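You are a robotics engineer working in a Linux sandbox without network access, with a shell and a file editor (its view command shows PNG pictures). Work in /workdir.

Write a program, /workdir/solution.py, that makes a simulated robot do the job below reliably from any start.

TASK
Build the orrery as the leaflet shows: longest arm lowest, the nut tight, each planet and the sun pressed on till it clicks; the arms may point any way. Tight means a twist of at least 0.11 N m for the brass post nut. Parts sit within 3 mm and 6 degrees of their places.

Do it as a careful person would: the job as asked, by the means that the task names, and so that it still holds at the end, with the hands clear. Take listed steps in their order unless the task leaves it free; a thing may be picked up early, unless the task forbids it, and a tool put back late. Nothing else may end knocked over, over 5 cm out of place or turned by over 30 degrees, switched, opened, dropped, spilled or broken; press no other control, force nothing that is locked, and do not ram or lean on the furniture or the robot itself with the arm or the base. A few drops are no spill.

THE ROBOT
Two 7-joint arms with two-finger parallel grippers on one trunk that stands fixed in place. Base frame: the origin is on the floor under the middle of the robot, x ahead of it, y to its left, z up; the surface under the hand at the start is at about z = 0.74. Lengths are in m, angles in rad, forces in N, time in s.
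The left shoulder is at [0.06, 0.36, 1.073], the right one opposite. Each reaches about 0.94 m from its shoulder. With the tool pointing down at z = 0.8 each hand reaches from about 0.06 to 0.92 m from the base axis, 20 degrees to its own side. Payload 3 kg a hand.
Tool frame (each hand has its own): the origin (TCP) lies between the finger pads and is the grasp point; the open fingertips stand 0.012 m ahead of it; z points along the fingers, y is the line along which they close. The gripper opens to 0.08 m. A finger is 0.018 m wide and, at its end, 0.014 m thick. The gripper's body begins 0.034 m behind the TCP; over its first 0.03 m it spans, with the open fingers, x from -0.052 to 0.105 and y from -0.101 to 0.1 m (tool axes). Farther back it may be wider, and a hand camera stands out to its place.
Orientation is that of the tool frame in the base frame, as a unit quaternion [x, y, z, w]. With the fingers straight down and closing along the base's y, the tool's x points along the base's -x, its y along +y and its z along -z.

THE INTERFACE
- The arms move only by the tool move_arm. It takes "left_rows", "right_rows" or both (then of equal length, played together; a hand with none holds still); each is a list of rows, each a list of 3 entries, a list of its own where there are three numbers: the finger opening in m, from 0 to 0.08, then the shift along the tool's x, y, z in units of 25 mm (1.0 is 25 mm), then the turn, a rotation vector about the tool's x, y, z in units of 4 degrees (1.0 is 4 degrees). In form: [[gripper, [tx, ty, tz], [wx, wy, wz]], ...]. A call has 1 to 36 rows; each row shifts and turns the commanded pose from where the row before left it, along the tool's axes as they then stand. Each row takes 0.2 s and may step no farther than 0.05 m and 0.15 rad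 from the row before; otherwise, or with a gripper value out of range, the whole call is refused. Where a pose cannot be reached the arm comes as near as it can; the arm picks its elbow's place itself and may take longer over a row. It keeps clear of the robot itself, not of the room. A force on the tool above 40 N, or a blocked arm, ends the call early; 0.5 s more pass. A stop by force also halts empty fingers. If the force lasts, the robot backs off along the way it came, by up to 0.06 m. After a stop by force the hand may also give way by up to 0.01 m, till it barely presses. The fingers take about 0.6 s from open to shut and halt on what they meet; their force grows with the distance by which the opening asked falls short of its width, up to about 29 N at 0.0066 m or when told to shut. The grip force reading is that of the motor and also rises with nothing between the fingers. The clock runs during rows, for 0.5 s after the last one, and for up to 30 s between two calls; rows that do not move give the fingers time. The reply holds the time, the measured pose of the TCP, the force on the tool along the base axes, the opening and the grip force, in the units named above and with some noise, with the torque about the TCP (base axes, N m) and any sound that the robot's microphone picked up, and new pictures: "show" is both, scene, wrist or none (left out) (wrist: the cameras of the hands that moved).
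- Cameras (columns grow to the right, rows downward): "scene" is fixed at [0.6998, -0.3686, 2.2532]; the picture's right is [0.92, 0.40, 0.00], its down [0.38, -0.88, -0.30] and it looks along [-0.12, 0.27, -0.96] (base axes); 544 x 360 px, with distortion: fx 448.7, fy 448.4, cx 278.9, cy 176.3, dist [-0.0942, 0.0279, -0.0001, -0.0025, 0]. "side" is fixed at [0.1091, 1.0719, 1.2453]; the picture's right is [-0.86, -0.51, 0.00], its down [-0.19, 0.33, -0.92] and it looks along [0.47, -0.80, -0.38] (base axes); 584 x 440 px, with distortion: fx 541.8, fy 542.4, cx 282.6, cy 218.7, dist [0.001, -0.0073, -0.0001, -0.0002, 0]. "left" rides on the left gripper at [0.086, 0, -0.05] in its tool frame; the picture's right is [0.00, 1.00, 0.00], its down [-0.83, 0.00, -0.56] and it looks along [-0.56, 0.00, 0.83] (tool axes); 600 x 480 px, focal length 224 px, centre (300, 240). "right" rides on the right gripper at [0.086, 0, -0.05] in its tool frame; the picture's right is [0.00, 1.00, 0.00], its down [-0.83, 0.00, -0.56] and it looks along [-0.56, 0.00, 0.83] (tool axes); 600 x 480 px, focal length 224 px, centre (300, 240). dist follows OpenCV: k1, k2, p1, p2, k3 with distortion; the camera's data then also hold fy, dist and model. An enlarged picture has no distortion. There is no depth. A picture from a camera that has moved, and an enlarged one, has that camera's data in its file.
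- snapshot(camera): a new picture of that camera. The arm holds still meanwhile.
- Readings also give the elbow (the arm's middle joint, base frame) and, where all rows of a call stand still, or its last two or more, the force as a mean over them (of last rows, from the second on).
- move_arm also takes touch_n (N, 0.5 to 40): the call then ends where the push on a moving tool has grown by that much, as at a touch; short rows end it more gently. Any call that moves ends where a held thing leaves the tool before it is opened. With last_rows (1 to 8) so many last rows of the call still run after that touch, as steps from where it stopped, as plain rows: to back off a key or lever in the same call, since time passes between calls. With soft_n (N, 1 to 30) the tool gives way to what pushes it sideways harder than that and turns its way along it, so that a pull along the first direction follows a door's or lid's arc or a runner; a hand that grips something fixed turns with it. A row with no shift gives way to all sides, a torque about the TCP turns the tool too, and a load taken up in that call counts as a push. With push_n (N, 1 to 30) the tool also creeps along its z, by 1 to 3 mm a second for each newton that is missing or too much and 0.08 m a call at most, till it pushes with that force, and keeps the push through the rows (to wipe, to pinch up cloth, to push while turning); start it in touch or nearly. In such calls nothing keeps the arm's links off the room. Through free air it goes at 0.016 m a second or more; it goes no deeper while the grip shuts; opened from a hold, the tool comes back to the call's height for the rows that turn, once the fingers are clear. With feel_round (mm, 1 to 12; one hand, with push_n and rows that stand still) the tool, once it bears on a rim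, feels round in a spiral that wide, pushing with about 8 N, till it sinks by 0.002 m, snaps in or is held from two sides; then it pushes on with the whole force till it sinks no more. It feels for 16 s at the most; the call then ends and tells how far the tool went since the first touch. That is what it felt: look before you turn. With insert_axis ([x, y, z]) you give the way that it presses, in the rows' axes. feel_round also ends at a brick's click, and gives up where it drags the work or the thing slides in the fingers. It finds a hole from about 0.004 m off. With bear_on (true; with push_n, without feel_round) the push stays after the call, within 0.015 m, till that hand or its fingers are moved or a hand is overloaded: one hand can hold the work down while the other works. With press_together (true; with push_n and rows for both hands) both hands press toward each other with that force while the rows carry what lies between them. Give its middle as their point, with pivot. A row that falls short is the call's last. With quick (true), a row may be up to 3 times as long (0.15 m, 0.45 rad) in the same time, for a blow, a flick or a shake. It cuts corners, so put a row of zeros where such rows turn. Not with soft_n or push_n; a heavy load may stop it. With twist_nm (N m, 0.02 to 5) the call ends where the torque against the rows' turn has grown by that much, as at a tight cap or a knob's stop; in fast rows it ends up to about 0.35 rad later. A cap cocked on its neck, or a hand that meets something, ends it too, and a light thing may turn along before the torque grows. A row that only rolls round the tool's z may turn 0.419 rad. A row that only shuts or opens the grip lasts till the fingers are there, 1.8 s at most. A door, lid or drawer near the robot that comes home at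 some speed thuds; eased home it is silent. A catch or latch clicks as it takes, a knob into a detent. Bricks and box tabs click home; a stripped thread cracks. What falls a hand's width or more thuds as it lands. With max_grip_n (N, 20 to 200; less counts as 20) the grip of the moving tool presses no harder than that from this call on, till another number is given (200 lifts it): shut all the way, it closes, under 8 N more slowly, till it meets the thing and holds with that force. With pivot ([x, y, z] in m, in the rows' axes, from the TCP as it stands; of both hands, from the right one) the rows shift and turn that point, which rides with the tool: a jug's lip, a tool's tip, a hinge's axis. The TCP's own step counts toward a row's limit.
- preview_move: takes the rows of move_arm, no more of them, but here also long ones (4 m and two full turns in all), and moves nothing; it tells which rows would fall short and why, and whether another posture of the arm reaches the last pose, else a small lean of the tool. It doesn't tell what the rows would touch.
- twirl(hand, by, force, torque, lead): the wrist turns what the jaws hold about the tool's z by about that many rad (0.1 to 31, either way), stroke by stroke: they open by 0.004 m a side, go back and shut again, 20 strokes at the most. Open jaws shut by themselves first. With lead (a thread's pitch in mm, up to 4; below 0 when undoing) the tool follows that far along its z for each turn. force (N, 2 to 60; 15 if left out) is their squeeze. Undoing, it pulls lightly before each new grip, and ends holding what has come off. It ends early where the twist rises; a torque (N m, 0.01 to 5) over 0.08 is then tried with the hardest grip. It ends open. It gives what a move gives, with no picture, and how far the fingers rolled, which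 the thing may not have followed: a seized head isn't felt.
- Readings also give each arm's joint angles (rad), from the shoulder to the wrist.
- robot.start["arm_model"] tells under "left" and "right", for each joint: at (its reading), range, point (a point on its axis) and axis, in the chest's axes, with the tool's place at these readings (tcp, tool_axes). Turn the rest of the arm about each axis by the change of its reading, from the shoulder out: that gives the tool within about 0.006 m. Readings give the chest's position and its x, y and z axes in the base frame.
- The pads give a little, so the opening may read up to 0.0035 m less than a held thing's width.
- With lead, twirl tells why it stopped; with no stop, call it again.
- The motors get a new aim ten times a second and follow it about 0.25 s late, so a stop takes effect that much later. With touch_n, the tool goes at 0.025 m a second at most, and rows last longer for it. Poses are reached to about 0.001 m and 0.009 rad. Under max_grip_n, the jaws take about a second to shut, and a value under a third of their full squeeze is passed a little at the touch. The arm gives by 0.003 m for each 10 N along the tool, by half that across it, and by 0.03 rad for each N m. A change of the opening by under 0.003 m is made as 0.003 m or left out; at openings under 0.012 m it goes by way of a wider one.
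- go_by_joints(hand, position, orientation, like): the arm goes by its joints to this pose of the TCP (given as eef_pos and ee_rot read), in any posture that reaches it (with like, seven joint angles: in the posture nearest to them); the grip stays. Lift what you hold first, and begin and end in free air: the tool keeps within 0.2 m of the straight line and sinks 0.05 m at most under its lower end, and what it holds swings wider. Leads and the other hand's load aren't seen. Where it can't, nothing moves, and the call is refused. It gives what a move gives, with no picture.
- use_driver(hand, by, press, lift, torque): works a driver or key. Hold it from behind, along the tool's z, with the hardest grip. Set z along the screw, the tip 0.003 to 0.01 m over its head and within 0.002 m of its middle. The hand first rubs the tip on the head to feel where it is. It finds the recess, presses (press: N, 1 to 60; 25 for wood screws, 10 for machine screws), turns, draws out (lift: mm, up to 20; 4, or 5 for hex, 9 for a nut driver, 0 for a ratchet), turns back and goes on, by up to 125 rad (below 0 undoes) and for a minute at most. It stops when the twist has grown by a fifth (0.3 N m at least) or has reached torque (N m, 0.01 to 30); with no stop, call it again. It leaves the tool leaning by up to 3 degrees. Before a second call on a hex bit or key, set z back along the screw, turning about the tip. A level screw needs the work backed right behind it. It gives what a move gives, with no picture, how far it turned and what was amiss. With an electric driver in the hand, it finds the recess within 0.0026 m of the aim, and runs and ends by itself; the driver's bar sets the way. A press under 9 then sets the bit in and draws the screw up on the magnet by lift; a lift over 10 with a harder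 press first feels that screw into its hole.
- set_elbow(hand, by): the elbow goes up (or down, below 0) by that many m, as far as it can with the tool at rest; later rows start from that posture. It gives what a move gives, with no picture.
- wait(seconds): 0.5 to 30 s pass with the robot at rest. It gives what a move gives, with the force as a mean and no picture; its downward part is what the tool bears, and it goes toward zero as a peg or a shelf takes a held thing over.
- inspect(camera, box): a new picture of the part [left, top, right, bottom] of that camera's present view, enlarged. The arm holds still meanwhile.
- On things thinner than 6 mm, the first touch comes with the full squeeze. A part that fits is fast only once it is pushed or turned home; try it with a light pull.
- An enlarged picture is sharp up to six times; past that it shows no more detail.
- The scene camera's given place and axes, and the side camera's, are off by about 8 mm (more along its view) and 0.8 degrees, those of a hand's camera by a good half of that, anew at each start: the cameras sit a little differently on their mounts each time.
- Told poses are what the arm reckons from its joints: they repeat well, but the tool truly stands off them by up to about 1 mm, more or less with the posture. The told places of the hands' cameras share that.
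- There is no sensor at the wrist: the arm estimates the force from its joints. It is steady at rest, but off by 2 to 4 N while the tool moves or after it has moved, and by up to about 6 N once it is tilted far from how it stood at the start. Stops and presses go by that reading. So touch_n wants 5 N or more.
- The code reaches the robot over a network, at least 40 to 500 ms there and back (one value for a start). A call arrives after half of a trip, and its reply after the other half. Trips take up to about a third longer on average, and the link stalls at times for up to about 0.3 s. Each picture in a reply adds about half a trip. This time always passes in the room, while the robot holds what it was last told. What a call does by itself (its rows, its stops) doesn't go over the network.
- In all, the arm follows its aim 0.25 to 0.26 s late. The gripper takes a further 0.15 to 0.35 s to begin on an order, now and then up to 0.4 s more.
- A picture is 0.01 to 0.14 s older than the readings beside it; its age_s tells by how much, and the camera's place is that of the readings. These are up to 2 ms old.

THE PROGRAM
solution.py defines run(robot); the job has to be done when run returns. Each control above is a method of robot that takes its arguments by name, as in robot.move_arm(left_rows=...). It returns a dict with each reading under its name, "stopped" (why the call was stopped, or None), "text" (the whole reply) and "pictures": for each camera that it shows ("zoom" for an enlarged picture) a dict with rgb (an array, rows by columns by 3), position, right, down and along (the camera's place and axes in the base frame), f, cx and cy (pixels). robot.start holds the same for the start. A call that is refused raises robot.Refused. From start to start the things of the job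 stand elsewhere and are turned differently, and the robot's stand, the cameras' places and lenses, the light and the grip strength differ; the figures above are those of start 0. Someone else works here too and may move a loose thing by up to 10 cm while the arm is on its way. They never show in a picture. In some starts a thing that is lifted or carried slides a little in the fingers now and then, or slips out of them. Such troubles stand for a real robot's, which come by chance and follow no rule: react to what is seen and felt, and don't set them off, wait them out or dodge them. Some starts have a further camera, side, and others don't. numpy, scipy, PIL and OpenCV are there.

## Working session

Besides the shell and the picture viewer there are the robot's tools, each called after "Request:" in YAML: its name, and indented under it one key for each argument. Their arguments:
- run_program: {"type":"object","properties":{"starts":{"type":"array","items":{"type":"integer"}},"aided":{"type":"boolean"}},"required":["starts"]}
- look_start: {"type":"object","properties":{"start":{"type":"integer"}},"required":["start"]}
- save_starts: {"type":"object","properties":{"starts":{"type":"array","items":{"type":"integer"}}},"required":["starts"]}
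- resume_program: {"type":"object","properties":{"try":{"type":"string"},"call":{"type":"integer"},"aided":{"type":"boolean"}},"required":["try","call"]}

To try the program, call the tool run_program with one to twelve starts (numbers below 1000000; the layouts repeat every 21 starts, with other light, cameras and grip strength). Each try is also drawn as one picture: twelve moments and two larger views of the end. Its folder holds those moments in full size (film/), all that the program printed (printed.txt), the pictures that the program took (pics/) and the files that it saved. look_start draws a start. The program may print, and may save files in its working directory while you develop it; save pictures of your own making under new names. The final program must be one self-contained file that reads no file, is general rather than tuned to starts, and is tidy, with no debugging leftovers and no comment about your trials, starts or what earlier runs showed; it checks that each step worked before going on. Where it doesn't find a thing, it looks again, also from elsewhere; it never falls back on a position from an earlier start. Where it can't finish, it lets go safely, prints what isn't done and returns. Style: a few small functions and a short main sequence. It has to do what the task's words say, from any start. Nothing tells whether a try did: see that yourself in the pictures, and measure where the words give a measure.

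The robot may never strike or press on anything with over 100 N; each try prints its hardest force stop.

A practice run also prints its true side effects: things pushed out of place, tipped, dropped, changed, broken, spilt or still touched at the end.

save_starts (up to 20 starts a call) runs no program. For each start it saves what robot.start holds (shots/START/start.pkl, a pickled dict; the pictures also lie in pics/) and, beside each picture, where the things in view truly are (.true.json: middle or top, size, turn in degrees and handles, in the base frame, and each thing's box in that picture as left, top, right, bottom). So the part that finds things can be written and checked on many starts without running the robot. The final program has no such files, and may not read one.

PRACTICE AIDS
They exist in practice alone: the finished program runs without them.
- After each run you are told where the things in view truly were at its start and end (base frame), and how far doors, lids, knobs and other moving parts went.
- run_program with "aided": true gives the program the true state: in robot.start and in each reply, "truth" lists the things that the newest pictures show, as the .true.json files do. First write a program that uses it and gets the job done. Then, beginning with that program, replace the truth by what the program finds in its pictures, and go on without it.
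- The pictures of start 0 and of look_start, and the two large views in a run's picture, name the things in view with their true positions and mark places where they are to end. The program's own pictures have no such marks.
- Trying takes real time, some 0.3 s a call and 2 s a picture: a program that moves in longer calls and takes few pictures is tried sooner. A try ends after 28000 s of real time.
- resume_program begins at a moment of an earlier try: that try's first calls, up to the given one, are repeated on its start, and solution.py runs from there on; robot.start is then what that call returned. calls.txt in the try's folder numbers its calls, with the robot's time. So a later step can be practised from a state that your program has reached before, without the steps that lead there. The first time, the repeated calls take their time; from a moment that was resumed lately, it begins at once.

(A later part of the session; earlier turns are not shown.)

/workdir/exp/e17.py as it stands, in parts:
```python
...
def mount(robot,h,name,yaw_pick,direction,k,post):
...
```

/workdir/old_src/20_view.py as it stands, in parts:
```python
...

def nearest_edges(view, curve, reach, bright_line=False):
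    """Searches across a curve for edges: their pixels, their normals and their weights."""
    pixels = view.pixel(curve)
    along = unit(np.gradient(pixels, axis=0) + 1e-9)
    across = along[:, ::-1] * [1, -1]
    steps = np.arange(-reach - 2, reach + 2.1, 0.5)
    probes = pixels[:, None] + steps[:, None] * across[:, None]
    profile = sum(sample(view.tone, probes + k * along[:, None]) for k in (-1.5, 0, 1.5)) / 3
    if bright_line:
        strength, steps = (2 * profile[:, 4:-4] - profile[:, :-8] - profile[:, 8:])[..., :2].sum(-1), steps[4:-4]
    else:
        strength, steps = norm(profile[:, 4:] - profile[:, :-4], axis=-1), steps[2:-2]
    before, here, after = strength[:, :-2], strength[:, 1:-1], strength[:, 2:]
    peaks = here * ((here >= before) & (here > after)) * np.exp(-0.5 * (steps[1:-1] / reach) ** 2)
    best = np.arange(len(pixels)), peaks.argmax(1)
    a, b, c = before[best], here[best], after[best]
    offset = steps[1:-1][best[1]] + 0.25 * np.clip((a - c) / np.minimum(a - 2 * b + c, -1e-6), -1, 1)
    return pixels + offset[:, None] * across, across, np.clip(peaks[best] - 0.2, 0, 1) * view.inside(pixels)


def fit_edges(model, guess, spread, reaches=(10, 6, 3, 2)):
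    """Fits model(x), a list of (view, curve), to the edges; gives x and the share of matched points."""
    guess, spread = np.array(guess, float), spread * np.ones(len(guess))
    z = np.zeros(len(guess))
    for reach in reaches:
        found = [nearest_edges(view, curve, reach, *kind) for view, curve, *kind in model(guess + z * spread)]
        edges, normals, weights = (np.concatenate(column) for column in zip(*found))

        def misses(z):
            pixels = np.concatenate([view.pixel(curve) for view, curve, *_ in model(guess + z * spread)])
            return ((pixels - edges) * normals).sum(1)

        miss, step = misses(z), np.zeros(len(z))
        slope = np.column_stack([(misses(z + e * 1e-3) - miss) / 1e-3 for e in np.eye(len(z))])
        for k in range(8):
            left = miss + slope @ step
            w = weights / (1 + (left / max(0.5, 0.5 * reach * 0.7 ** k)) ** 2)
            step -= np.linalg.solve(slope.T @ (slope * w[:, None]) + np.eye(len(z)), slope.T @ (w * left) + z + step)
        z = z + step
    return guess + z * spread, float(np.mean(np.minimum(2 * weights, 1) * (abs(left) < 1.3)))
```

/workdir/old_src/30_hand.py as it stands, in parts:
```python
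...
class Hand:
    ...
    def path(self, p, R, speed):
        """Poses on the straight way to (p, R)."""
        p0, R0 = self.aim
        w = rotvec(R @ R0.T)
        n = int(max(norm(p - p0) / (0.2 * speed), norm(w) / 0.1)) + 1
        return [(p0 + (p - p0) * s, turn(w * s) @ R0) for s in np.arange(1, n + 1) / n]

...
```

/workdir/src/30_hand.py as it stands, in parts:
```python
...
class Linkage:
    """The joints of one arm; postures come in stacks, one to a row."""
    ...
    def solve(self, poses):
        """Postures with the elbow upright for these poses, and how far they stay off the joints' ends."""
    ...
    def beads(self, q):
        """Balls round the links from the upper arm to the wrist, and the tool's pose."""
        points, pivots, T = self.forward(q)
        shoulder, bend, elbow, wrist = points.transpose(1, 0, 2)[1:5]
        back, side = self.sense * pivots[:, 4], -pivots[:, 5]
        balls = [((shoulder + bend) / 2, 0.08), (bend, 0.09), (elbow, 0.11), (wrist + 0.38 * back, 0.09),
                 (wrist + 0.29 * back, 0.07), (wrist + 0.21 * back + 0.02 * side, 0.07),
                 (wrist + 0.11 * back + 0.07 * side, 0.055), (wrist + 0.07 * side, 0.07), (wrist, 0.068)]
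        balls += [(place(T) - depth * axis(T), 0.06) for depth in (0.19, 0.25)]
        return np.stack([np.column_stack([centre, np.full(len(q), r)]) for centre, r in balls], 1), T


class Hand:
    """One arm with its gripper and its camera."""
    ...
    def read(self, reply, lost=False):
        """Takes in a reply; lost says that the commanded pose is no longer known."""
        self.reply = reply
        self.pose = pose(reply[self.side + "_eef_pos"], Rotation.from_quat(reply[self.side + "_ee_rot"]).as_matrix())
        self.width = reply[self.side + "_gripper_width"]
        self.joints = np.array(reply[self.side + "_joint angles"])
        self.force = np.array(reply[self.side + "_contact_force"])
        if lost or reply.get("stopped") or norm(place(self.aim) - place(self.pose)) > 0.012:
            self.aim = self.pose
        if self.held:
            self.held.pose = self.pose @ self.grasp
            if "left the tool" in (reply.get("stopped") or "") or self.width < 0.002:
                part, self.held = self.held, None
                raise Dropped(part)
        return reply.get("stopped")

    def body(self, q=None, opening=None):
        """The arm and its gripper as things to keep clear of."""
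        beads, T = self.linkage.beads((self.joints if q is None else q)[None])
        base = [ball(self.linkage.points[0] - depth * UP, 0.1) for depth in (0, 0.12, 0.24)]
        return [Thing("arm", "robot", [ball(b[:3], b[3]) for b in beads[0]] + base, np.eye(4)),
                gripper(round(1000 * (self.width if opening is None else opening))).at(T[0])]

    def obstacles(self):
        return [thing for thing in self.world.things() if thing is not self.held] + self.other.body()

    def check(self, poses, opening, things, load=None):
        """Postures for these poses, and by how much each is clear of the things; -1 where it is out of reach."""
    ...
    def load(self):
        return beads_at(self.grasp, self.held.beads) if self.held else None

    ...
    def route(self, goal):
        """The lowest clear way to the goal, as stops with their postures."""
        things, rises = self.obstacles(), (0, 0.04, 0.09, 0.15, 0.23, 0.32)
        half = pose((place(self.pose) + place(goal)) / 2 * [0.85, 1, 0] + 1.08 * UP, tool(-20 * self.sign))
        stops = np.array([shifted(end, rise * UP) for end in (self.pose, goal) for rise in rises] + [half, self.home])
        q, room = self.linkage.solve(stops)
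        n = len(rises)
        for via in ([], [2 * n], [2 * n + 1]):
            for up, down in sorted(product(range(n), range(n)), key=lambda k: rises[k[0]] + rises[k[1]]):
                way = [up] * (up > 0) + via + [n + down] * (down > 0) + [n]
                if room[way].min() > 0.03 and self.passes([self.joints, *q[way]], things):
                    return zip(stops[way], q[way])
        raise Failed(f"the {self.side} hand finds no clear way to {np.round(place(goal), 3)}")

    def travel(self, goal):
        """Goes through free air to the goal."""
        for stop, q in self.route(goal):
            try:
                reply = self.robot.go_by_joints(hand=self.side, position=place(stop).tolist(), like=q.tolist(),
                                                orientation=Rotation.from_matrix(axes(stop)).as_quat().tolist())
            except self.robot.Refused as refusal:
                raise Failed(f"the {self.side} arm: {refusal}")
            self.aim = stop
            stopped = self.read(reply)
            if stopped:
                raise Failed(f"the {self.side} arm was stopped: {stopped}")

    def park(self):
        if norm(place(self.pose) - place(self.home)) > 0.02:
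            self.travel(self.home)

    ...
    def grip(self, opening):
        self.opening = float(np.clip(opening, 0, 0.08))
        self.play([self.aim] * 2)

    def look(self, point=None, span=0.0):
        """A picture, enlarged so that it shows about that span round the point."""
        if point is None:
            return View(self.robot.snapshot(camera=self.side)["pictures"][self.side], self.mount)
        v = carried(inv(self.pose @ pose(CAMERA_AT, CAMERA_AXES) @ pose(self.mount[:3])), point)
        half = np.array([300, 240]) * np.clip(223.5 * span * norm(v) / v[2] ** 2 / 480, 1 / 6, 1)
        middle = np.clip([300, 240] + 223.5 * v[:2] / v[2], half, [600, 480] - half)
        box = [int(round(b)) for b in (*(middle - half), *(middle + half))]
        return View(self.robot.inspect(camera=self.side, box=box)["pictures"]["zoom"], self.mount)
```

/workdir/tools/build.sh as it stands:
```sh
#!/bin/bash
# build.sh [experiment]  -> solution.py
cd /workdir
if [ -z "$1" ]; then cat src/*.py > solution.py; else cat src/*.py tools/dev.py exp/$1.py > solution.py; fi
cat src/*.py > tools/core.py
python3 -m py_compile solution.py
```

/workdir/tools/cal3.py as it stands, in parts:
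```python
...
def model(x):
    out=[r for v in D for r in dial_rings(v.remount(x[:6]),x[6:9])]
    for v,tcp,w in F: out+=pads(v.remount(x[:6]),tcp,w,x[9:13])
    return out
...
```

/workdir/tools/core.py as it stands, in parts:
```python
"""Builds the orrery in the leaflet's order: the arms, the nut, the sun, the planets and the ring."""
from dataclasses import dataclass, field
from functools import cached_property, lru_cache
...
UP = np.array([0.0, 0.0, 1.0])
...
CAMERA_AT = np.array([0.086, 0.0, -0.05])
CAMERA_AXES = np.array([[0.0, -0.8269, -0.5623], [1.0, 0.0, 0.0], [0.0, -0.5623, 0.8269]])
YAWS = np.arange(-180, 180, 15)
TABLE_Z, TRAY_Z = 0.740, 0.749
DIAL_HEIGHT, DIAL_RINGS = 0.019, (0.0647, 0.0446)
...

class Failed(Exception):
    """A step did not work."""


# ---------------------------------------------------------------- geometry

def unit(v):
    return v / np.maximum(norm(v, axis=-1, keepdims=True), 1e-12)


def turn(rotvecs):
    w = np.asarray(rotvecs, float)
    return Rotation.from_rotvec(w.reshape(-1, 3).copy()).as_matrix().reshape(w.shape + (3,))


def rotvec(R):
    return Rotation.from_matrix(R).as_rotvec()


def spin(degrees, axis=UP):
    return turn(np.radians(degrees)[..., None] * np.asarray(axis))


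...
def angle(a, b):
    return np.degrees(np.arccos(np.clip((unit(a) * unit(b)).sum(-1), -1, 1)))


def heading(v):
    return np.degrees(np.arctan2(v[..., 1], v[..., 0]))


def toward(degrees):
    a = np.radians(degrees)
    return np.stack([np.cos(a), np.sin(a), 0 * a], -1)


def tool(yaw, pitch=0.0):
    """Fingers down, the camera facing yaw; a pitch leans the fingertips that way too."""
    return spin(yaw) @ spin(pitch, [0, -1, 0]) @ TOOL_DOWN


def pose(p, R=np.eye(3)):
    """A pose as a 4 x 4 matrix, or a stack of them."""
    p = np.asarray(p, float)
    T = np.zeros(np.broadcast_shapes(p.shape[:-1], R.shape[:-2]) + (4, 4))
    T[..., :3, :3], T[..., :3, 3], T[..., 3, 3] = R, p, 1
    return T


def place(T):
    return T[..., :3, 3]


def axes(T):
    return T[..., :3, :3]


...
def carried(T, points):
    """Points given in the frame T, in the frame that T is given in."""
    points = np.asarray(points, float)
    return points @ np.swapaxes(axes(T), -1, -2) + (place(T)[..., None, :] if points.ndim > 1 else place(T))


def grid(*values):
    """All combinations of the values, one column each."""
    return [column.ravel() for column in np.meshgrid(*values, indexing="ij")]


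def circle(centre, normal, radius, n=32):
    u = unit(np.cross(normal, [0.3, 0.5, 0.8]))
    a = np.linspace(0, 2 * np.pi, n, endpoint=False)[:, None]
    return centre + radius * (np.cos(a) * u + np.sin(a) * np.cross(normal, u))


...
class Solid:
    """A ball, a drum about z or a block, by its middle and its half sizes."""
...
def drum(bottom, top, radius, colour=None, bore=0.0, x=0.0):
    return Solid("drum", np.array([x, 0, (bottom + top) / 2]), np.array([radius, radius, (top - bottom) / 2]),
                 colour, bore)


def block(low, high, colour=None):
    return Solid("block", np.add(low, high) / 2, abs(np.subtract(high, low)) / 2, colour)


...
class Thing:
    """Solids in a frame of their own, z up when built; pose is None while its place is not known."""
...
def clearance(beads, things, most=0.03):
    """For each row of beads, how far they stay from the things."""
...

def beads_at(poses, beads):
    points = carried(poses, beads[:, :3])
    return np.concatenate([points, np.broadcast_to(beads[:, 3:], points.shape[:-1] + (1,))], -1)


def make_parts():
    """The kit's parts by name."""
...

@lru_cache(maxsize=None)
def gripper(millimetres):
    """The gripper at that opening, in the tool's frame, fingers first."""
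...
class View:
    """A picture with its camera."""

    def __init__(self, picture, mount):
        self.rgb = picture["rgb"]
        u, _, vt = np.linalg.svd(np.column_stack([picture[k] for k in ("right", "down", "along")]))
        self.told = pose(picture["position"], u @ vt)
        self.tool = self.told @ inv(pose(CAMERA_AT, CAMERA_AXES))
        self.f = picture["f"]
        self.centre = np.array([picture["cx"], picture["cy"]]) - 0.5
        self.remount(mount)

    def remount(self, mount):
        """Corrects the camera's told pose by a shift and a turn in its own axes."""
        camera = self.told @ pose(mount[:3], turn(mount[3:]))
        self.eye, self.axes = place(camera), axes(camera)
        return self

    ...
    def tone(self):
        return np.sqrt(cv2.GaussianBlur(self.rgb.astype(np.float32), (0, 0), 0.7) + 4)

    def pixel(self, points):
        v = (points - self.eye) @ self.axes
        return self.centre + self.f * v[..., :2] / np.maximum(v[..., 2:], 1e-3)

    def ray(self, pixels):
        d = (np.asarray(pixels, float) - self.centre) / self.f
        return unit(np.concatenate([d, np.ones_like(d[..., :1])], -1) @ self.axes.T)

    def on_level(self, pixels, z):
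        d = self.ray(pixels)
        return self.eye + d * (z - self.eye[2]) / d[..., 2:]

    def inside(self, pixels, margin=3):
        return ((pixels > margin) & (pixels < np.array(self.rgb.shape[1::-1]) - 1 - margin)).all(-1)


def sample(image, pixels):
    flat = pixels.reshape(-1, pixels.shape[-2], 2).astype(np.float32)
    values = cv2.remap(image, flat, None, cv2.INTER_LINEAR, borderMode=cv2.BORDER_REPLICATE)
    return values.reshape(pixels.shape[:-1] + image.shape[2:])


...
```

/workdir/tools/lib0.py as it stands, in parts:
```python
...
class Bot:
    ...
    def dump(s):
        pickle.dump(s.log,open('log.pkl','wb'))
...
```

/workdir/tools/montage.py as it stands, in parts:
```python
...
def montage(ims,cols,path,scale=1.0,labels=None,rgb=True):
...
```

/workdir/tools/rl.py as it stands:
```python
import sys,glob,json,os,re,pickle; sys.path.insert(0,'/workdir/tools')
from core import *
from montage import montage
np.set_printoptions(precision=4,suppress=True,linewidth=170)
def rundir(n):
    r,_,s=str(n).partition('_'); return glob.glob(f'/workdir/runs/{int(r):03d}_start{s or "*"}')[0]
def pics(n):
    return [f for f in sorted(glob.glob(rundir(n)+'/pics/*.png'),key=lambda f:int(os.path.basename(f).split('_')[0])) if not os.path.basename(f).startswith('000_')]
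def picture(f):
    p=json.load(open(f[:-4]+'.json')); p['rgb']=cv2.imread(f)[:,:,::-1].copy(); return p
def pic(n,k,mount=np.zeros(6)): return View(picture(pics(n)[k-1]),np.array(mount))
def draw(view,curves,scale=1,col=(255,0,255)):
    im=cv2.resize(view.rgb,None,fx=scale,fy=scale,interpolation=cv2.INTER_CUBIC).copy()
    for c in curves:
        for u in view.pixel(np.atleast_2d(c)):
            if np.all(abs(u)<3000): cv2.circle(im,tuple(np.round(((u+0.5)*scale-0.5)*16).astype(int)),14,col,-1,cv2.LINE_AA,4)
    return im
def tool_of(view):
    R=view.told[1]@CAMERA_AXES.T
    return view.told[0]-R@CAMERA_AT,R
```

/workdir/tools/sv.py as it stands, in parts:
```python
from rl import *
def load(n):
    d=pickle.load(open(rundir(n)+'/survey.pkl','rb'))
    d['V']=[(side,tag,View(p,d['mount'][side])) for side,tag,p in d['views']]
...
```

View /workdir/view/a.png

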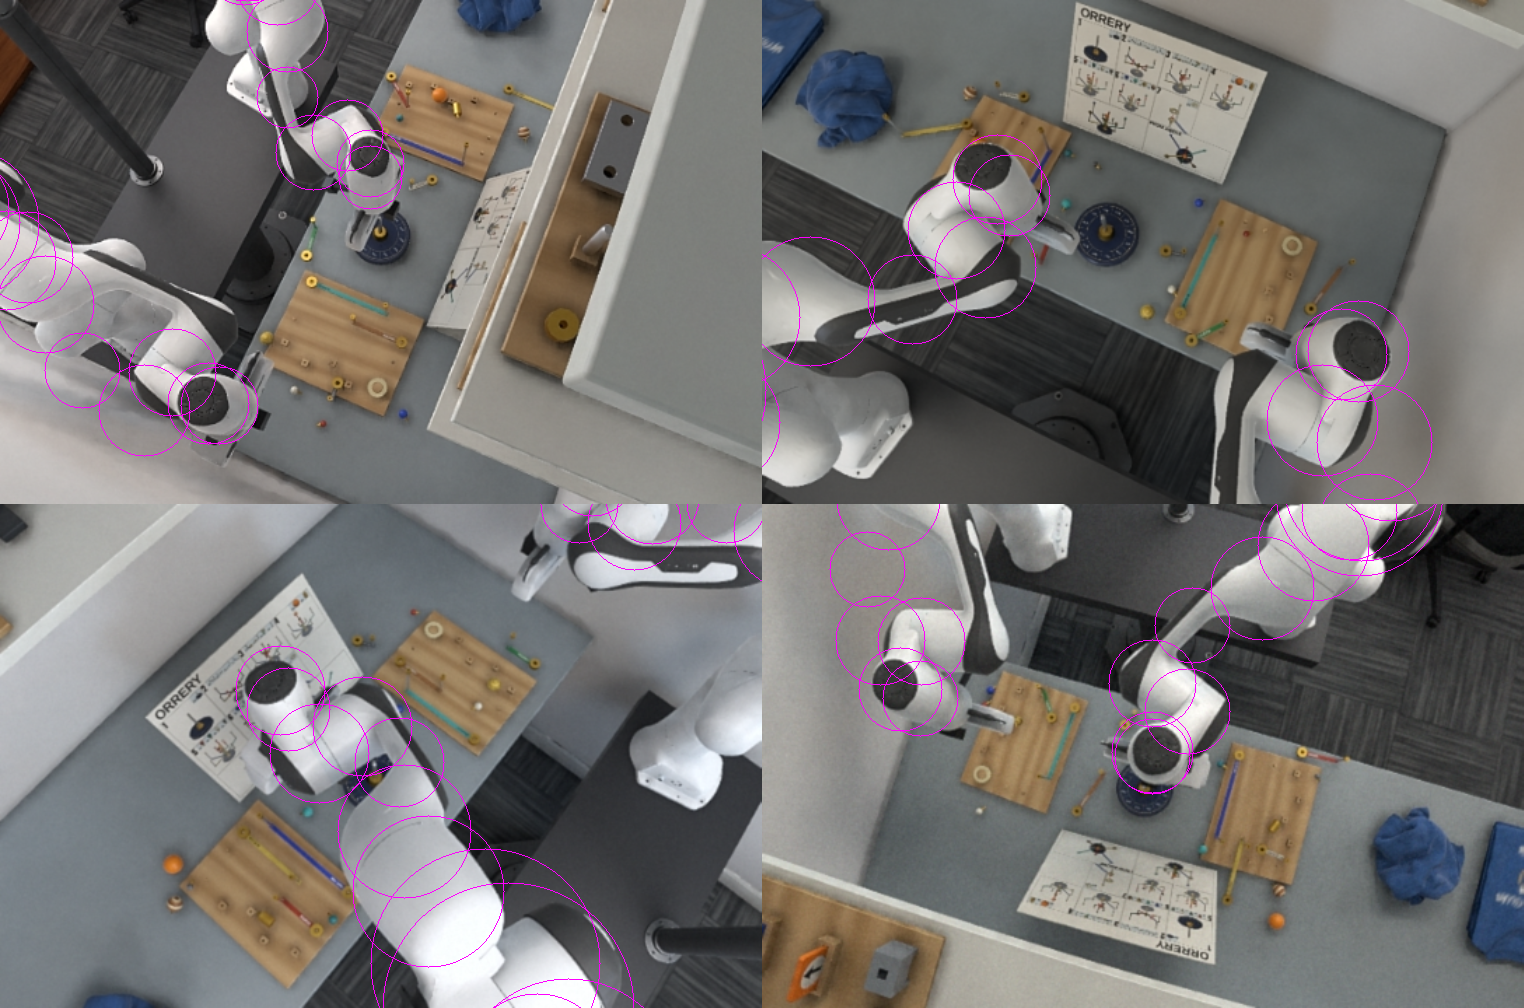

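View /workdir/view/b.png

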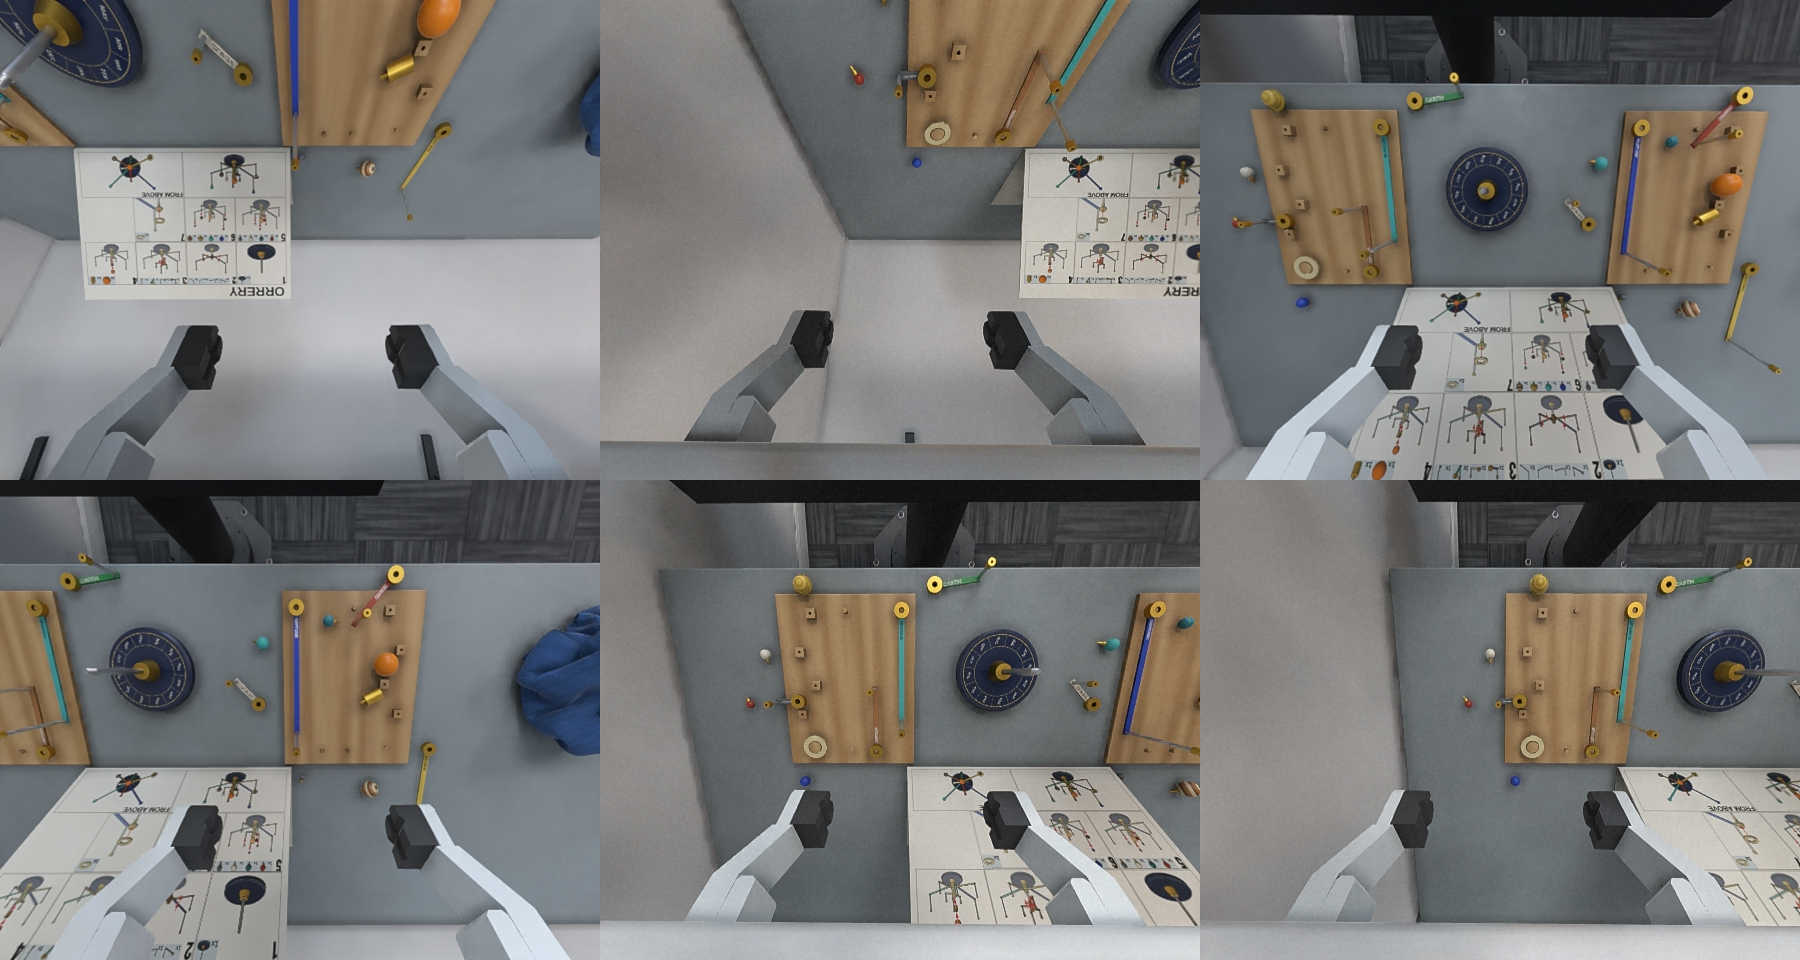

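```bash
cd /workdir && sed -i 's/back, side = self.sense \* pivots\[:, 4\], -pivots\[:, 5\]/back, side = self.sense * pivots[:, 4], -self.sense * pivots[:, 5]/' src/30_hand.py && tools/build.sh && python3 - <<'EOF'
import sys; sys.path.insert(0,'/workdir/tools')
from sv import *
d=load('36_0')
A=[v for s,t,v in d['V'] if t=='ahead']; W=[v for s,t,v in d['V'] if t=='wide']; Z=[v for s,t,v in d['V'] if t=='zoom']
def tri(obs):
    M=sum(np.eye(3)-np.outer(v.ray(u),v.ray(u)) for v,u in obs); b=sum((np.eye(3)-np.outer(v.ray(u),v.ray(u)))@v.eye for v,u in obs); return np.linalg.solve(M,b)
print('top right',tri([(A[0],(85,299)),(A[1],(423,298))]))
print('foot right',tri([(A[0],(75,148)),(A[1],(425,149))]), A[0].on_level((75,148),.74),'foot left',A[0].on_level((291,148),.74))
print('flap',A[1].on_level((391,205),.74))
print('brackets',A[0].ray((425,435)),A[0].ray((42,437)),A[1].ray((310,433)),tri([(A[0],(42,437)),(A[1],(600,433))]))
# tray orthos
def orth(views,x0,y0,z):
    X,Y=np.meshgrid(x0+np.arange(0.19,-0.19,-.0005),y0+np.arange(.15,-.15,-.0005),indexing='ij'); P=np.dstack([X,Y,X*0+z])
    v=min(views,key=lambda v:norm(v.pixel(np.array([x0,y0,z]))-[300,240])); im=sample(v.rgb,v.pixel(P))
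    for k in range(0,760,20): im[k,::10]=(0,255,255) if k%100 else (255,0,255)
    return im
montage([orth(Z,.5,.44,.762),orth(Z,.5,-.2,.762)],2,'/workdir/view/a.png',1.0)
print('left tray')
for u in [(265,87),(552,87),(269,433),(516,433)]: print(Z[2].on_level(u,.749))
for u in [(481,126),(503,205),(468,274),(495,334)]: print('block',Z[2].on_level(u,.762))
for u in [(409,123),(344,408),(395,408),(472,400)]: print('pin',Z[2].on_level(u,.757))
print('right tray')
for u in [(52,94),(333,94),(88,431),(329,431)]: print(Z[6].on_level(u,.749))
for u in [(121,132),(100,210),(133,277),(106,335)]: print('block',Z[6].on_level(u,.762))
for u in [(191,127),(205,407),(132,400),(255,409)]: print('pin',Z[6].on_level(u,.757))
EOF
```

```text
top right [ 0.8163 -0.0845  1.0061]
foot right [ 0.6731 -0.0896  0.7425] [ 0.6757 -0.0929  0.74  ] foot left [0.6759 0.3326 0.74  ]
flap [ 0.8694 -0.0862  0.74  ]
brackets [0.8871 0.3903 0.2466] [ 0.7296 -0.6527  0.204 ] [0.9661 0.0302 0.2562] [0.7052 0.036  1.1918]
left tray
[0.3439 0.3187 0.749 ]
[0.3443 0.5652 0.749 ]
[0.6614 0.3168 0.749 ]
[0.6621 0.5665 0.749 ]
block [0.3784 0.5019 0.762 ]
block [0.4425 0.5266 0.762 ]
block [0.5023 0.5006 0.762 ]
block [0.5577 0.5301 0.762 ]
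pin [0.3747 0.4419 0.757 ]
pin [0.632  0.3912 0.757 ]
pin [0.6322 0.4411 0.757 ]
pin [0.6241 0.5159 0.757 ]
right tray
[ 0.344  -0.3261  0.749 ]
[ 0.3446 -0.0778  0.749 ]
[ 0.6614 -0.3258  0.749 ]
[ 0.661  -0.0774  0.749 ]
block [ 0.3785 -0.2627  0.762 ]
block [ 0.4437 -0.2871  0.762 ]
block [ 0.5035 -0.262   0.762 ]
block [ 0.5583 -0.2922  0.762 ]
pin [ 0.3733 -0.2026  0.757 ]
pin [ 0.6323 -0.202   0.757 ]
pin [ 0.6251 -0.2745  0.757 ]
pin [ 0.6343 -0.1521  0.757 ]
```

View /workdir/view/a.png

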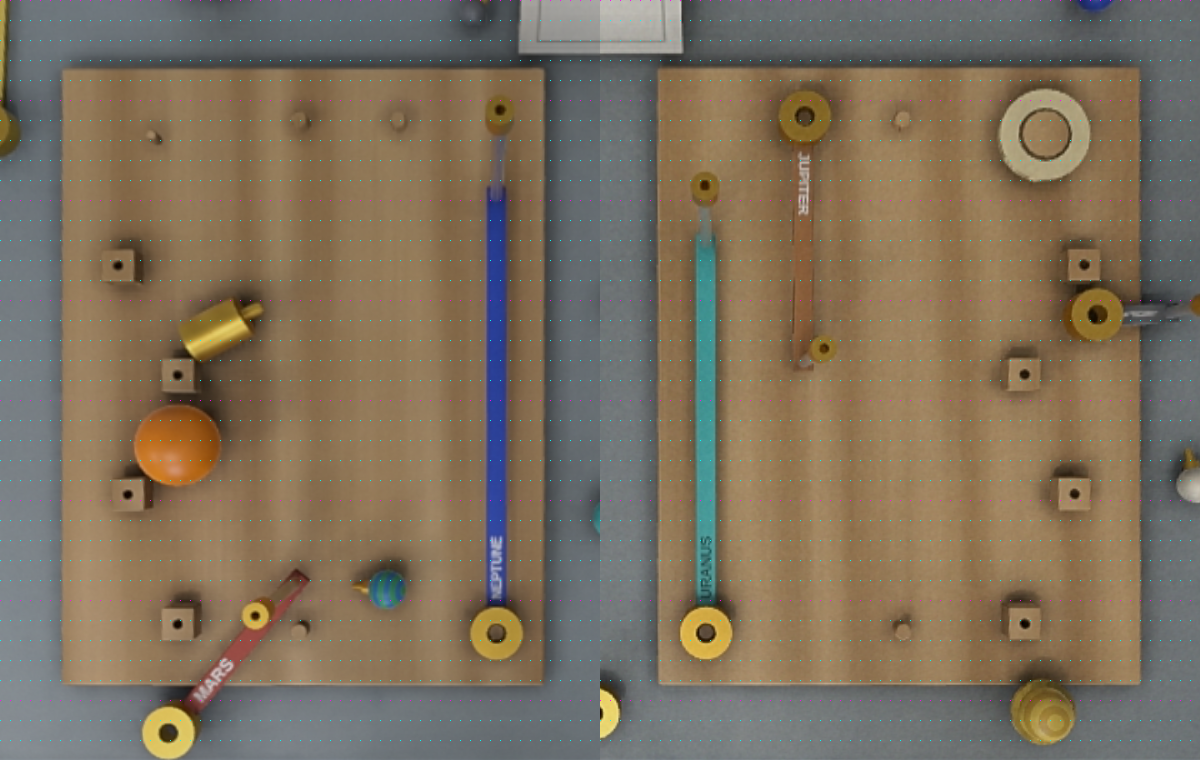

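```bash
cd /workdir
python3 - <<'EOF'
s=open('src/10_geometry.py').read()
s=s.replace('''class Failed(Exception):
    """A step did not work."""
''','''class Failed(Exception):
    """A step did not work."""


class Dropped(Failed):
    """The held part has left the fingers."""
''')
s=s.replace('''def grid(*values):''','''def nudged(T, x, about):
    """The pose shifted by x[:3] and turned by x[3:] about a point, all in its own frame."""
    R = turn(x[..., 3:])
    return T @ pose(x[..., :3] + about - R @ about, R)


def grid(*values):''')
open('src/10_geometry.py','w').write(s)

s=open('src/15_things.py').read()
s=s.replace('''def beads_at(poses, beads):''','''def in_sight(eyes, points, things, skip=0.0007):
    """Whether nothing lies on the line between each eye and its point."""
    way = eyes - points
    steps = np.minimum(skip + np.linspace(0, 1, 60) ** 1.7 * 0.25, norm(way, axis=1, keepdims=True) - 0.03)
    line = points[..., None, :] + unit(way)[:, None] * steps[..., None]
    return clearance(np.concatenate([line, np.zeros_like(line[..., :1])], 2), things, 0.001) > -0.0002


def beads_at(poses, beads):''')
s=s.replace('''@lru_cache(maxsize=None)
def gripper''','''def make_room(front, wall):
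    """The table, the wall beside it and the shelf over it."""
    return Thing("room", "room", [block([front, wall, 0.6], [front + 0.8, 1.6, TABLE_Z]),
                                  block([-1, wall - 0.3, 0], [2, wall, 2]),
                                  block([front + 0.44, wall, 1.38], [2, 1.6, 2]),
                                  block([front + 0.58, wall, 1.26], [2, 1.6, 2])], np.eye(4))


def make_props():
    """What else lies on the table: a tray on each side, the leaflet and a cloth."""
    props, top = [], TRAY_Z - TABLE_Z
    for name, side in (("left tray", 1), ("right tray", -1)):
        posts = [(-0.1245, 0.06, 0.008), (-0.06, 0.085, 0.008), (0, 0.06, 0.008), (0.055, 0.089, 0.008), (-0.13, 0, 0.004),
                 (0.13, 0, 0.004), (0.13, -0.05, 0.004), (-0.13, -0.1, 0.004), (0.122, 0.074, 0.007 - 0.004 * side)]
        props.append(Thing(name, "tray", [block([-0.159, -0.124, 0], [0.159, 0.124, top], "wood")] + [
            block([x - w, side * y - w, top], [x + w, side * y + w, top + 0.013]) for x, y, w in posts]))
    sheet = Solid("block", np.array([0.0705, 0, 0.133]), np.array([0.1505, 0.21, 0.002]), "paper", turned=spin(-62, [0, 1, 0]))
    return props + [Thing("leaflet", "leaflet", [sheet, block([0.09, -0.21, 0], [0.2, 0.21, 0.17])]),
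                    Thing("cloth", "cloth", [drum(0, 0.09, 0.11, "cloth")])]


@lru_cache(maxsize=None)
def gripper''')
open('src/15_things.py','w').write(s)

s=open('src/20_view.py').read()
s=s.replace('''    """A picture with its camera."""

    def __init__(self, picture, mount):
        self.rgb = picture["rgb"]
''','''    """A picture with its camera, and the parts of the robot that may hide something in it."""

    def __init__(self, picture, side, mount, blinds):
        self.rgb, self.side, self.blinds = picture["rgb"], side, blinds
''')
s+='''def nearest_edges(view, curve, reach, bright_line=False):
    """Searches across a curve for edges: their pixels, their normals and their strengths."""
    pixels = view.pixel(curve)
    along = unit(np.gradient(pixels, axis=0) + 1e-9)
    across = along[:, ::-1] * [1, -1]
    steps = np.arange(-reach - 2, reach + 2.1, 0.5)
    probes = pixels[:, None] + steps[:, None] * across[:, None]
    profile = sum(sample(view.tone, probes + k * along[:, None]) for k in (-1.5, 0, 1.5)) / 3
    if bright_line:
        strength, steps = (2 * profile[:, 4:-4] - profile[:, :-8] - profile[:, 8:])[..., :2].sum(-1), steps[4:-4]
    else:
        strength, steps = norm(profile[:, 4:] - profile[:, :-4], axis=-1), steps[2:-2]
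    before, here, after = strength[:, :-2], strength[:, 1:-1], strength[:, 2:]
    peaks = here * ((here >= before) & (here > after)) * np.exp(-0.5 * (steps[1:-1] / reach) ** 2)
    best = np.arange(len(pixels)), peaks.argmax(1)
    a, b, c = before[best], here[best], after[best]
    offset = steps[1:-1][best[1]] + 0.25 * np.clip((a - c) / np.minimum(a - 2 * b + c, -1e-6), -1, 1)
    return pixels + offset[:, None] * across, across, np.clip(peaks[best] - 0.2, 0, 1) * view.inside(pixels)


def fit_edges(model, guess, spread, reaches, bright_lines=0):
    """Fits model(x), rows of view, curve and weight, to the edges; gives x and the share of matched points."""
    guess, z = np.array(guess, float), np.zeros(len(guess))
    for reach in reaches:
        curves = model(guess + z * spread)
        found = [nearest_edges(view, curve, reach, k < bright_lines) for k, (view, curve, _) in enumerate(curves)]
        edges, normals, strengths = (np.concatenate(column) for column in zip(*found))
        weights = np.concatenate([np.broadcast_to(weight, len(curve)) for _, curve, weight in curves])

        def misses(z):
            pixels = np.concatenate([view.pixel(curve) for view, curve, _ in model(guess + z * spread)])
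            return ((pixels - edges) * normals).sum(1)

        miss, step = misses(z), np.zeros(len(z))
        slope = np.column_stack([(misses(z + e * 1e-3) - miss) / 1e-3 for e in np.eye(len(z))])
        for k in range(8):
            left = miss + slope @ step
            w = weights * strengths / (1 + (left / max(0.5, 0.5 * reach * 0.7 ** k)) ** 2)
            step -= np.linalg.solve(slope.T @ (slope * w[:, None]) + np.eye(len(z)), slope.T @ (w * left) + z + step)
        z = z + step
    return guess + z * spread, float(np.average(np.minimum(2 * strengths, 1) * (abs(left) < 1.3), weights=weights + 1e-9))


'''
open('src/20_view.py','w').write(s)

s=open('src/30_hand.py').read()
i=s.index('    def look(self')
s=s[:i]+'''    def look(self, point=None, span=0.0):
        """A picture, enlarged so that it shows about that span round the point."""
        if point is None:
            picture = self.robot.snapshot(camera=self.side)["pictures"][self.side]
        else:
            v = carried(inv(self.pose @ pose(CAMERA_AT, CAMERA_AXES) @ pose(self.mount[:3])), point)
            half = np.array([300, 240]) * np.clip(223.5 * span * norm(v) / v[2] ** 2 / 480, 1 / 6, 1)
            middle = np.clip([300, 240] + 223.5 * v[:2] / v[2], half, [600, 480] - half)
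            box = [int(round(b)) for b in (*(middle - half), *(middle + half))]
            picture = self.robot.inspect(camera=self.side, box=box)["pictures"]["zoom"]
        return View(picture, self.side, self.mount, self.body()[1:] + self.other.body())

    def face(self, point, elevation, distance, yaw=None, unlike=None, besides=()):
        """Brings the camera to a clear view of the point: about as wished, or well apart from the eye unlike."""
        yaws, elevations, distances, raised = grid(YAWS, np.arange(90, 0, -10), distance * np.array([1, 1.25, 1.6]), [0, 14, 28])
        eyes = point - distances[:, None] * spin(yaws) @ spin(elevations, [0, 1, 0])[..., :1] if False else None
        R = tool(yaws, 55.8 - elevations + raised)
        eyes = point - distances[:, None] * (spin(yaws) @ spin(elevations, [0, 1, 0]))[..., 0]
        poses = pose(eyes - R @ CAMERA_AT, R)
        costs = abs(elevations - elevation) / 15 + 5 * (distances / distance - 1) + abs(raised - 14) / 40
        costs += norm(rotvec(axes(poses @ inv(self.pose))), axis=1) / 2 + norm(place(poses) - place(self.pose), axis=1)
        if yaw is not None:
            costs += angle(toward(yaws), toward(yaw)) / 15
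        if unlike is not None:
            costs += np.maximum(abs(angle(eyes - point, unlike - point) - 90) - 25, 0) / 8
        things = self.obstacles() + list(besides)
        for batch in np.array_split(np.argsort(costs)[:1200], 12):
            batch = batch[self.check(poses[batch], self.width, things, self.load())[1] > 0.018]
            for k in batch[in_sight(eyes[batch], point, things, 0.028)][:3]:
                with suppress(NoWay):
                    return self.travel(poses[k])
        raise NoWay(f"the {self.side} camera finds no clear view of {np.round(point, 3)}")


'''
s=s.replace('''        eyes = point - distances[:, None] * spin(yaws) @ spin(elevations, [0, 1, 0])[..., :1] if False else None
''','')
s=s.replace('raise Failed(f"the {self.side} hand finds no clear way','raise NoWay(f"the {self.side} hand finds no clear way').replace('raise Failed(f"the {self.side} arm: {refusal}")','raise NoWay(f"the {self.side} arm: {refusal}")')
s=s.replace("""                part, self.held = self.held, None
                raise Dropped(part)""","""                part, self.held = self.held, None
                raise Dropped(f"the {part.name} has left the fingers")""")
open('src/30_hand.py','w').write(s)
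s=open('src/10_geometry.py').read()
s=s.replace('''class Dropped(Failed):''','''class NoWay(Failed):
    """A hand cannot get where it should."""


class Dropped(Failed):''').replace('from dataclasses','from contextlib import suppress\nfrom dataclasses')
open('src/10_geometry.py','w').write(s)
EOF
cat > src/40_calib.py <<'EOF'
# ---------------------------------------------------------------- the cameras' mounts

def dial_rings(view, centre):
    return [(view, circle(centre, UP, radius, 80), 1) for radius in DIAL_RINGS]


def find_dial(view, guess):
    """The dial's middle as one picture shows it, and how well its gold rings match."""
    glow = view.tone[..., :2].sum(-1)
    glow = cv2.GaussianBlur(glow, (0, 0), 2) - cv2.GaussianBlur(glow, (0, 0), 5)
    across = np.arange(-0.02, 0.0201, 0.001)
    shifts = np.column_stack(grid(across, across, np.arange(-0.012, 0.0121, 0.003)))
    rings = np.concatenate([curve for _, curve, _ in dial_rings(view, guess)])
    best = np.minimum(sample(glow, view.pixel(rings + shifts[:, None])), 1.5).mean(1).argmax()
    return fit_edges(lambda x: dial_rings(view, x), guess + shifts[best], 0.003, (5, 3, 2), 2)


def pad_edges(view, width):
    """The edges of the finger pads that the hand's own camera sees."""
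    x, back, tip, edges = 0.0086, -0.0054, 0.0099, []
    for side in (1, -1):
        near, far, rim = side * (width / 2 + np.array([0.002, 0.0075, 0.0092]))
        edges += [([x, rim, back + 0.001], [x, rim, tip - 0.001]), ([x, near, tip], [x, far, tip]),
                  ([-x, near, back], [-x, far, back])]
    return [(view, carried(view.tool, np.linspace(*ends, 16)), 1) for ends in edges]


def calibrate(hand, stand):
    """Finds how the hand's camera sits on its mount, from the dial and from its own fingers."""
    dial, seen, fingers = carried(stand.pose, DIAL_HEIGHT * UP), [], []
    hand.other.park()
    for yaw, elevation in ((60, 70), (0, 60), (-60, 45), (-110, 70), (-165, 80), (-30, 80), (-90, 55), (30, 55)):
        if len(seen) < 5:
            hand.face(dial, elevation, 0.29, yaw * hand.sign)
            view = hand.look(dial, 0.24)
            centre, match = find_dial(view, dial)
            seen += [(view, centre)] * (match > 0.6)
    if len(seen) < 4:
        raise Failed("the stand's dial is not in view")
    for opening in (0.02, 0.07):
        hand.grip(opening)
        fingers.append((hand.look(place(hand.pose), opening + 0.05), hand.width))

    def rings(x):
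        return [ring for view, _ in seen for ring in dial_rings(view.remount(x[:6]), x[6:])]

    def rings_and_pads(x):
        return rings(x) + [edge for view, width in fingers for edge in pad_edges(view.remount(x[:6]), width)]

    equations = np.vstack([np.hstack([-axes(view.told), np.eye(3)[:, :2]]) for view, _ in seen])
    x = np.linalg.lstsq(equations, np.concatenate([centre - dial[2] * UP for _, centre in seen]), rcond=None)[0]
    spread = np.array([0.005] * 3 + [0.01] * 3 + [0.003] * 2 + [0.0003])
    x, _ = fit_edges(rings, [*x[:3], 0, 0, 0, *x[3:], dial[2]], spread, (6, 4, 3), 2 * len(seen))
    x, match = fit_edges(rings_and_pads, x, spread, (16, 10, 6, 3, 2), 2 * len(seen))
    if match < 0.7:
        raise Failed(f"the {hand.side} camera could not be calibrated")
    hand.mount, stand.pose = x[:6], pose([*x[6:8], TABLE_Z])


EOF
cat > src/50_world.py <<'EOF'
# ---------------------------------------------------------------- what is where

class World:
    """The hands, and what is known of the room and the parts; until it is seen, the hands keep well off."""

    def __init__(self, robot):
        self.robot, self.parts, self.props = robot, make_parts(), make_props()
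        self.hands = self.left, self.right = Hand(robot, "left", self), Hand(robot, "right", self)
        self.left.other, self.right.other = self.right, self.left
        self.stand = self.parts["stand"]
        self.front, self.wall = 0.28, min(-0.5, place(self.right.pose)[1] - 0.105)
        self.room = make_room(self.front, self.wall)
        self.unseen = [Thing("unseen", "room", [block([0.2, -1, 0], [2, 2, 0.90])], np.eye(4))]

    def things(self):
        return [t for t in [self.room, *self.unseen, *self.props, *self.parts.values()] if t.pose is not None]


def find_border(views, first, second, inward):
    """Of the lines on the table between these points, the one with the greatest rise in lightness inward."""
    lines = np.linspace(first, second, 60, axis=1)
    rises = [np.where(view.inside(view.pixel(lines)), (sample(view.tone, view.pixel(lines + inward))
                                                       - sample(view.tone, view.pixel(lines - inward))).sum(-1), 0)
             for view in views]
    score = cv2.blur(sum(np.median(rise, axis=1) for rise in rises)[:, None], (1, 7))
    return lines[score.argmax(), 0]


def measure_room(world):
    """Finds the table's front edge and the wall beside it."""
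    for hand in world.hands:
        hand.travel(hand.home)
    views = [hand.look() for hand in world.hands]
    steps = np.arange(0, 0.4, 0.002)[:, None]
    starts = [0.2, -0.4, TABLE_Z] + steps * [1, 0, 0]
    world.front = find_border(views, starts, starts + [0, 0.8, 0], np.array([0.01, 0, 0]))[0]
    starts = [world.front + 0.03, -0.8, TABLE_Z] + steps * [0, 1, 0]
    world.wall = find_border(views[1:], starts, starts + [0.45, 0, 0], np.array([0, -0.01, 0]))[1]
    world.room = make_room(world.front, world.wall)
    world.unseen.append(Thing("unseen", "room", [block([world.front + 0.42, -1, 0], [2, 2, 1.02])], np.eye(4)))


def survey(world):
    """Pictures from above that cover the table's working part."""
    views = []
    for hand, offsets in ((world.left, (1.2, 1.0, 0.8, 0.6)), (world.right, (0.2, 0.4))):
        for offset in offsets:
            point = np.array([world.front + 0.23, world.wall + offset, TABLE_Z])
            hand.face(point, 90, 0.41)
            views.append(hand.look(point, 0.52))
        hand.park()
    return views


EOF
cat > tools/dev.py <<'EOF'


# ================= development harness (not part of the final program)
import pickle, time as _time
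np.set_printoptions(precision=4, suppress=True, linewidth=170)
class Spy:
    def __init__(s, robot):
        s._r = robot; s.n = 0; s.pic = 0; s.start = robot.start; s.Refused = robot.Refused; s.truth = {t['name']: t for t in robot.start.get('truth') or []}; s.t = robot.start['t']; s.cpu = _time.process_time()
    def __getattr__(s, name):
        f = getattr(s._r, name)
        def call(**kw):
            cpu = _time.process_time() - s.cpu; cpu = f'cpu{cpu:.0f}' if cpu > 2 else ''
            s.n += 1
            try: r = f(**kw)
            except s.Refused as e: print(f'#{s.n} REFUSED', name, e); raise
            finally: s.cpu = _time.process_time()
            s.t = r.get('t', s.t); s.last = r
            for t in r.get('truth') or []: s.truth[t['name']] = t
            extra = [l for l in r['text'].split('\n') if not l.startswith(('t:', 'left_', 'right_', 'chest', 'left joints', 'right joints', 'truth')) and 'times; it has' not in l and l.strip()]
            opts = {k: v for k, v in kw.items() if k not in ('hand', 'position', 'orientation', 'like', 'left_rows', 'right_rows')}
            if name in ('inspect', 'snapshot'):
                s.pic += 1; print(f'#{s.n} pic{s.pic}', kw['camera'], cpu, extra or '')
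            elif 'left_eef_pos' in r:
                h = kw.get('hand') or ('left' if 'left_rows' in kw else 'right'); R = Rotation.from_quat(r[h + '_ee_rot']).as_matrix()
                yp = f"y{heading(np.cross(R[:, 1], UP)):.0f} p{np.degrees(np.arctan2(-R[2, 0], -R[2, 2])):.0f}"
                print(f'#{s.n} t={s.t:.0f}', h[0].upper(), name[:4], opts or '', r[h + '_eef_pos'], yp, 'F', np.round(r[h + '_contact_force']).astype(int).tolist(), 'w', r[h + '_gripper_width'], cpu, extra or '')
            else: print(f'#{s.n}', name, opts, extra)
            return r
        return call
    def true(s, name):
        return next(t for n, t in s.truth.items() if name in n)
def quiet(): print(' ' * 2100)
def run(robot):
    try: go(Spy(robot))
    except (Failed, robot.Refused) as e: print('FAILED', repr(e))
    finally: quiet()
EOF
mkdir -p old_exp && mv exp/* old_exp/ && cat > exp/survey.py <<'EOF'
def go(robot):
    w=World(robot); out=dict(start={k:v for k,v in robot.start.items() if k!='pictures'},views=[])
    look=Hand.look
    def keep(h,*a):
        v=look(h,*a); out['views'].append((h.side,list(robot.last['pictures'].values())[0],h.width,h.joints,h.other.width,h.other.joints)); return v
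    Hand.look=keep
    try:
        measure_room(w); print('room',w.front,w.wall); out['room']=w.front,w.wall
        survey(w)
        c=robot.true('stand')['centre']; w.stand.pose=pose([c[0]+.003,c[1]-.002,TABLE_Z])
        for h in w.hands: calibrate(h,w.stand); print('mount',h.mount,place(w.stand.pose),c)
    finally:
        out['mount']={h.side:h.mount for h in w.hands}; out['truth']=robot.truth; out['stand']=w.stand.pose
        pickle.dump(out,open('survey.pkl','wb'))
EOF
tools/build.sh survey && cat > tools/fake.py <<'EOF'
"""A stand-in robot that only moves (no physics, no pictures), for trying the planner offline."""
import sys,pickle,time,json; sys.path.insert(0,'/workdir/tools')
from core import *
np.set_printoptions(precision=3,suppress=True,linewidth=170)
class Fake:
    class Refused(Exception): pass
    def __init__(s,n,verbose=False):
        s.start=pickle.load(open(f'/workdir/shots/{n}/start.pkl','rb')); s.state={k:v for k,v in s.start.items() if k!='pictures'}; s.verbose=verbose; s.n=0
        s.link={k:Linkage(s.start,k) for k in ('left','right')}
    def go_by_joints(s,hand,position,orientation,like):
        s.n+=1; s.state.update({hand+'_eef_pos':position,hand+'_ee_rot':orientation,hand+'_joint angles':like,'stopped':None,'text':''})
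        R=Rotation.from_quat(orientation).as_matrix()
        if s.verbose: print('  ',hand,np.array(position),f"y{heading(np.cross(R[:, 1], UP)):.0f} p{np.degrees(np.arctan2(-R[2, 0], -R[2, 2])):.0f}",np.round(like,1))
        return dict(s.state)
EOF
python3 - <<'EOF'
import sys; sys.path.insert(0,'/workdir/tools')
from fake import *
for n,front,wall,st in ((0,.3,-.535,(.478,.077)),(10,.5,-.6,(.72,0.02))):
    r=Fake(n,True); w=World(r); t=time.time()
    for h in w.hands: h.travel(h.home)
    w.front,w.wall=front,wall; w.room=make_room(front,wall); w.unseen.append(Thing("unseen", "room", [block([w.front + 0.42, -1, 0], [2, 2, 1.02])], np.eye(4)))
    Hand.look=lambda *a:None
    survey(w); print(time.time()-t); t=time.time()
    for h in w.hands:
        h.other.park()
        for yaw,el in ((60, 70), (0, 60), (-60, 45), (-110, 70), (-165, 80)): h.face(np.array([*st,.759]),el,.29,yaw*h.sign)
    print(time.time()-t)
EOF
```

```text
   left [0.34 0.38 1.12] y0 p-0 [-0.1 -0.9  0.   2.7 -0.   1.3 -0.1]
   right [ 0.34 -0.38  1.12] y0 p-0 [-0.1 -0.9  0.   2.7 -0.   1.3 -0.1]Traceback (most recent call last):
  File "<stdin>", line 8, in <module>
  File "/workdir/tools/core.py", line 709, in survey
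    hand.face(point, 90, 0.41)
    ~~~~~~~~~^^^^^^^^^^^^^^^^^
  File "/workdir/tools/core.py", line 599, in face
    raise NoWay(f"the {self.side} camera finds no clear view of {np.round(point, 3)}")
core.NoWay: the left camera finds no clear view of [0.53  0.665 0.74 ]
```

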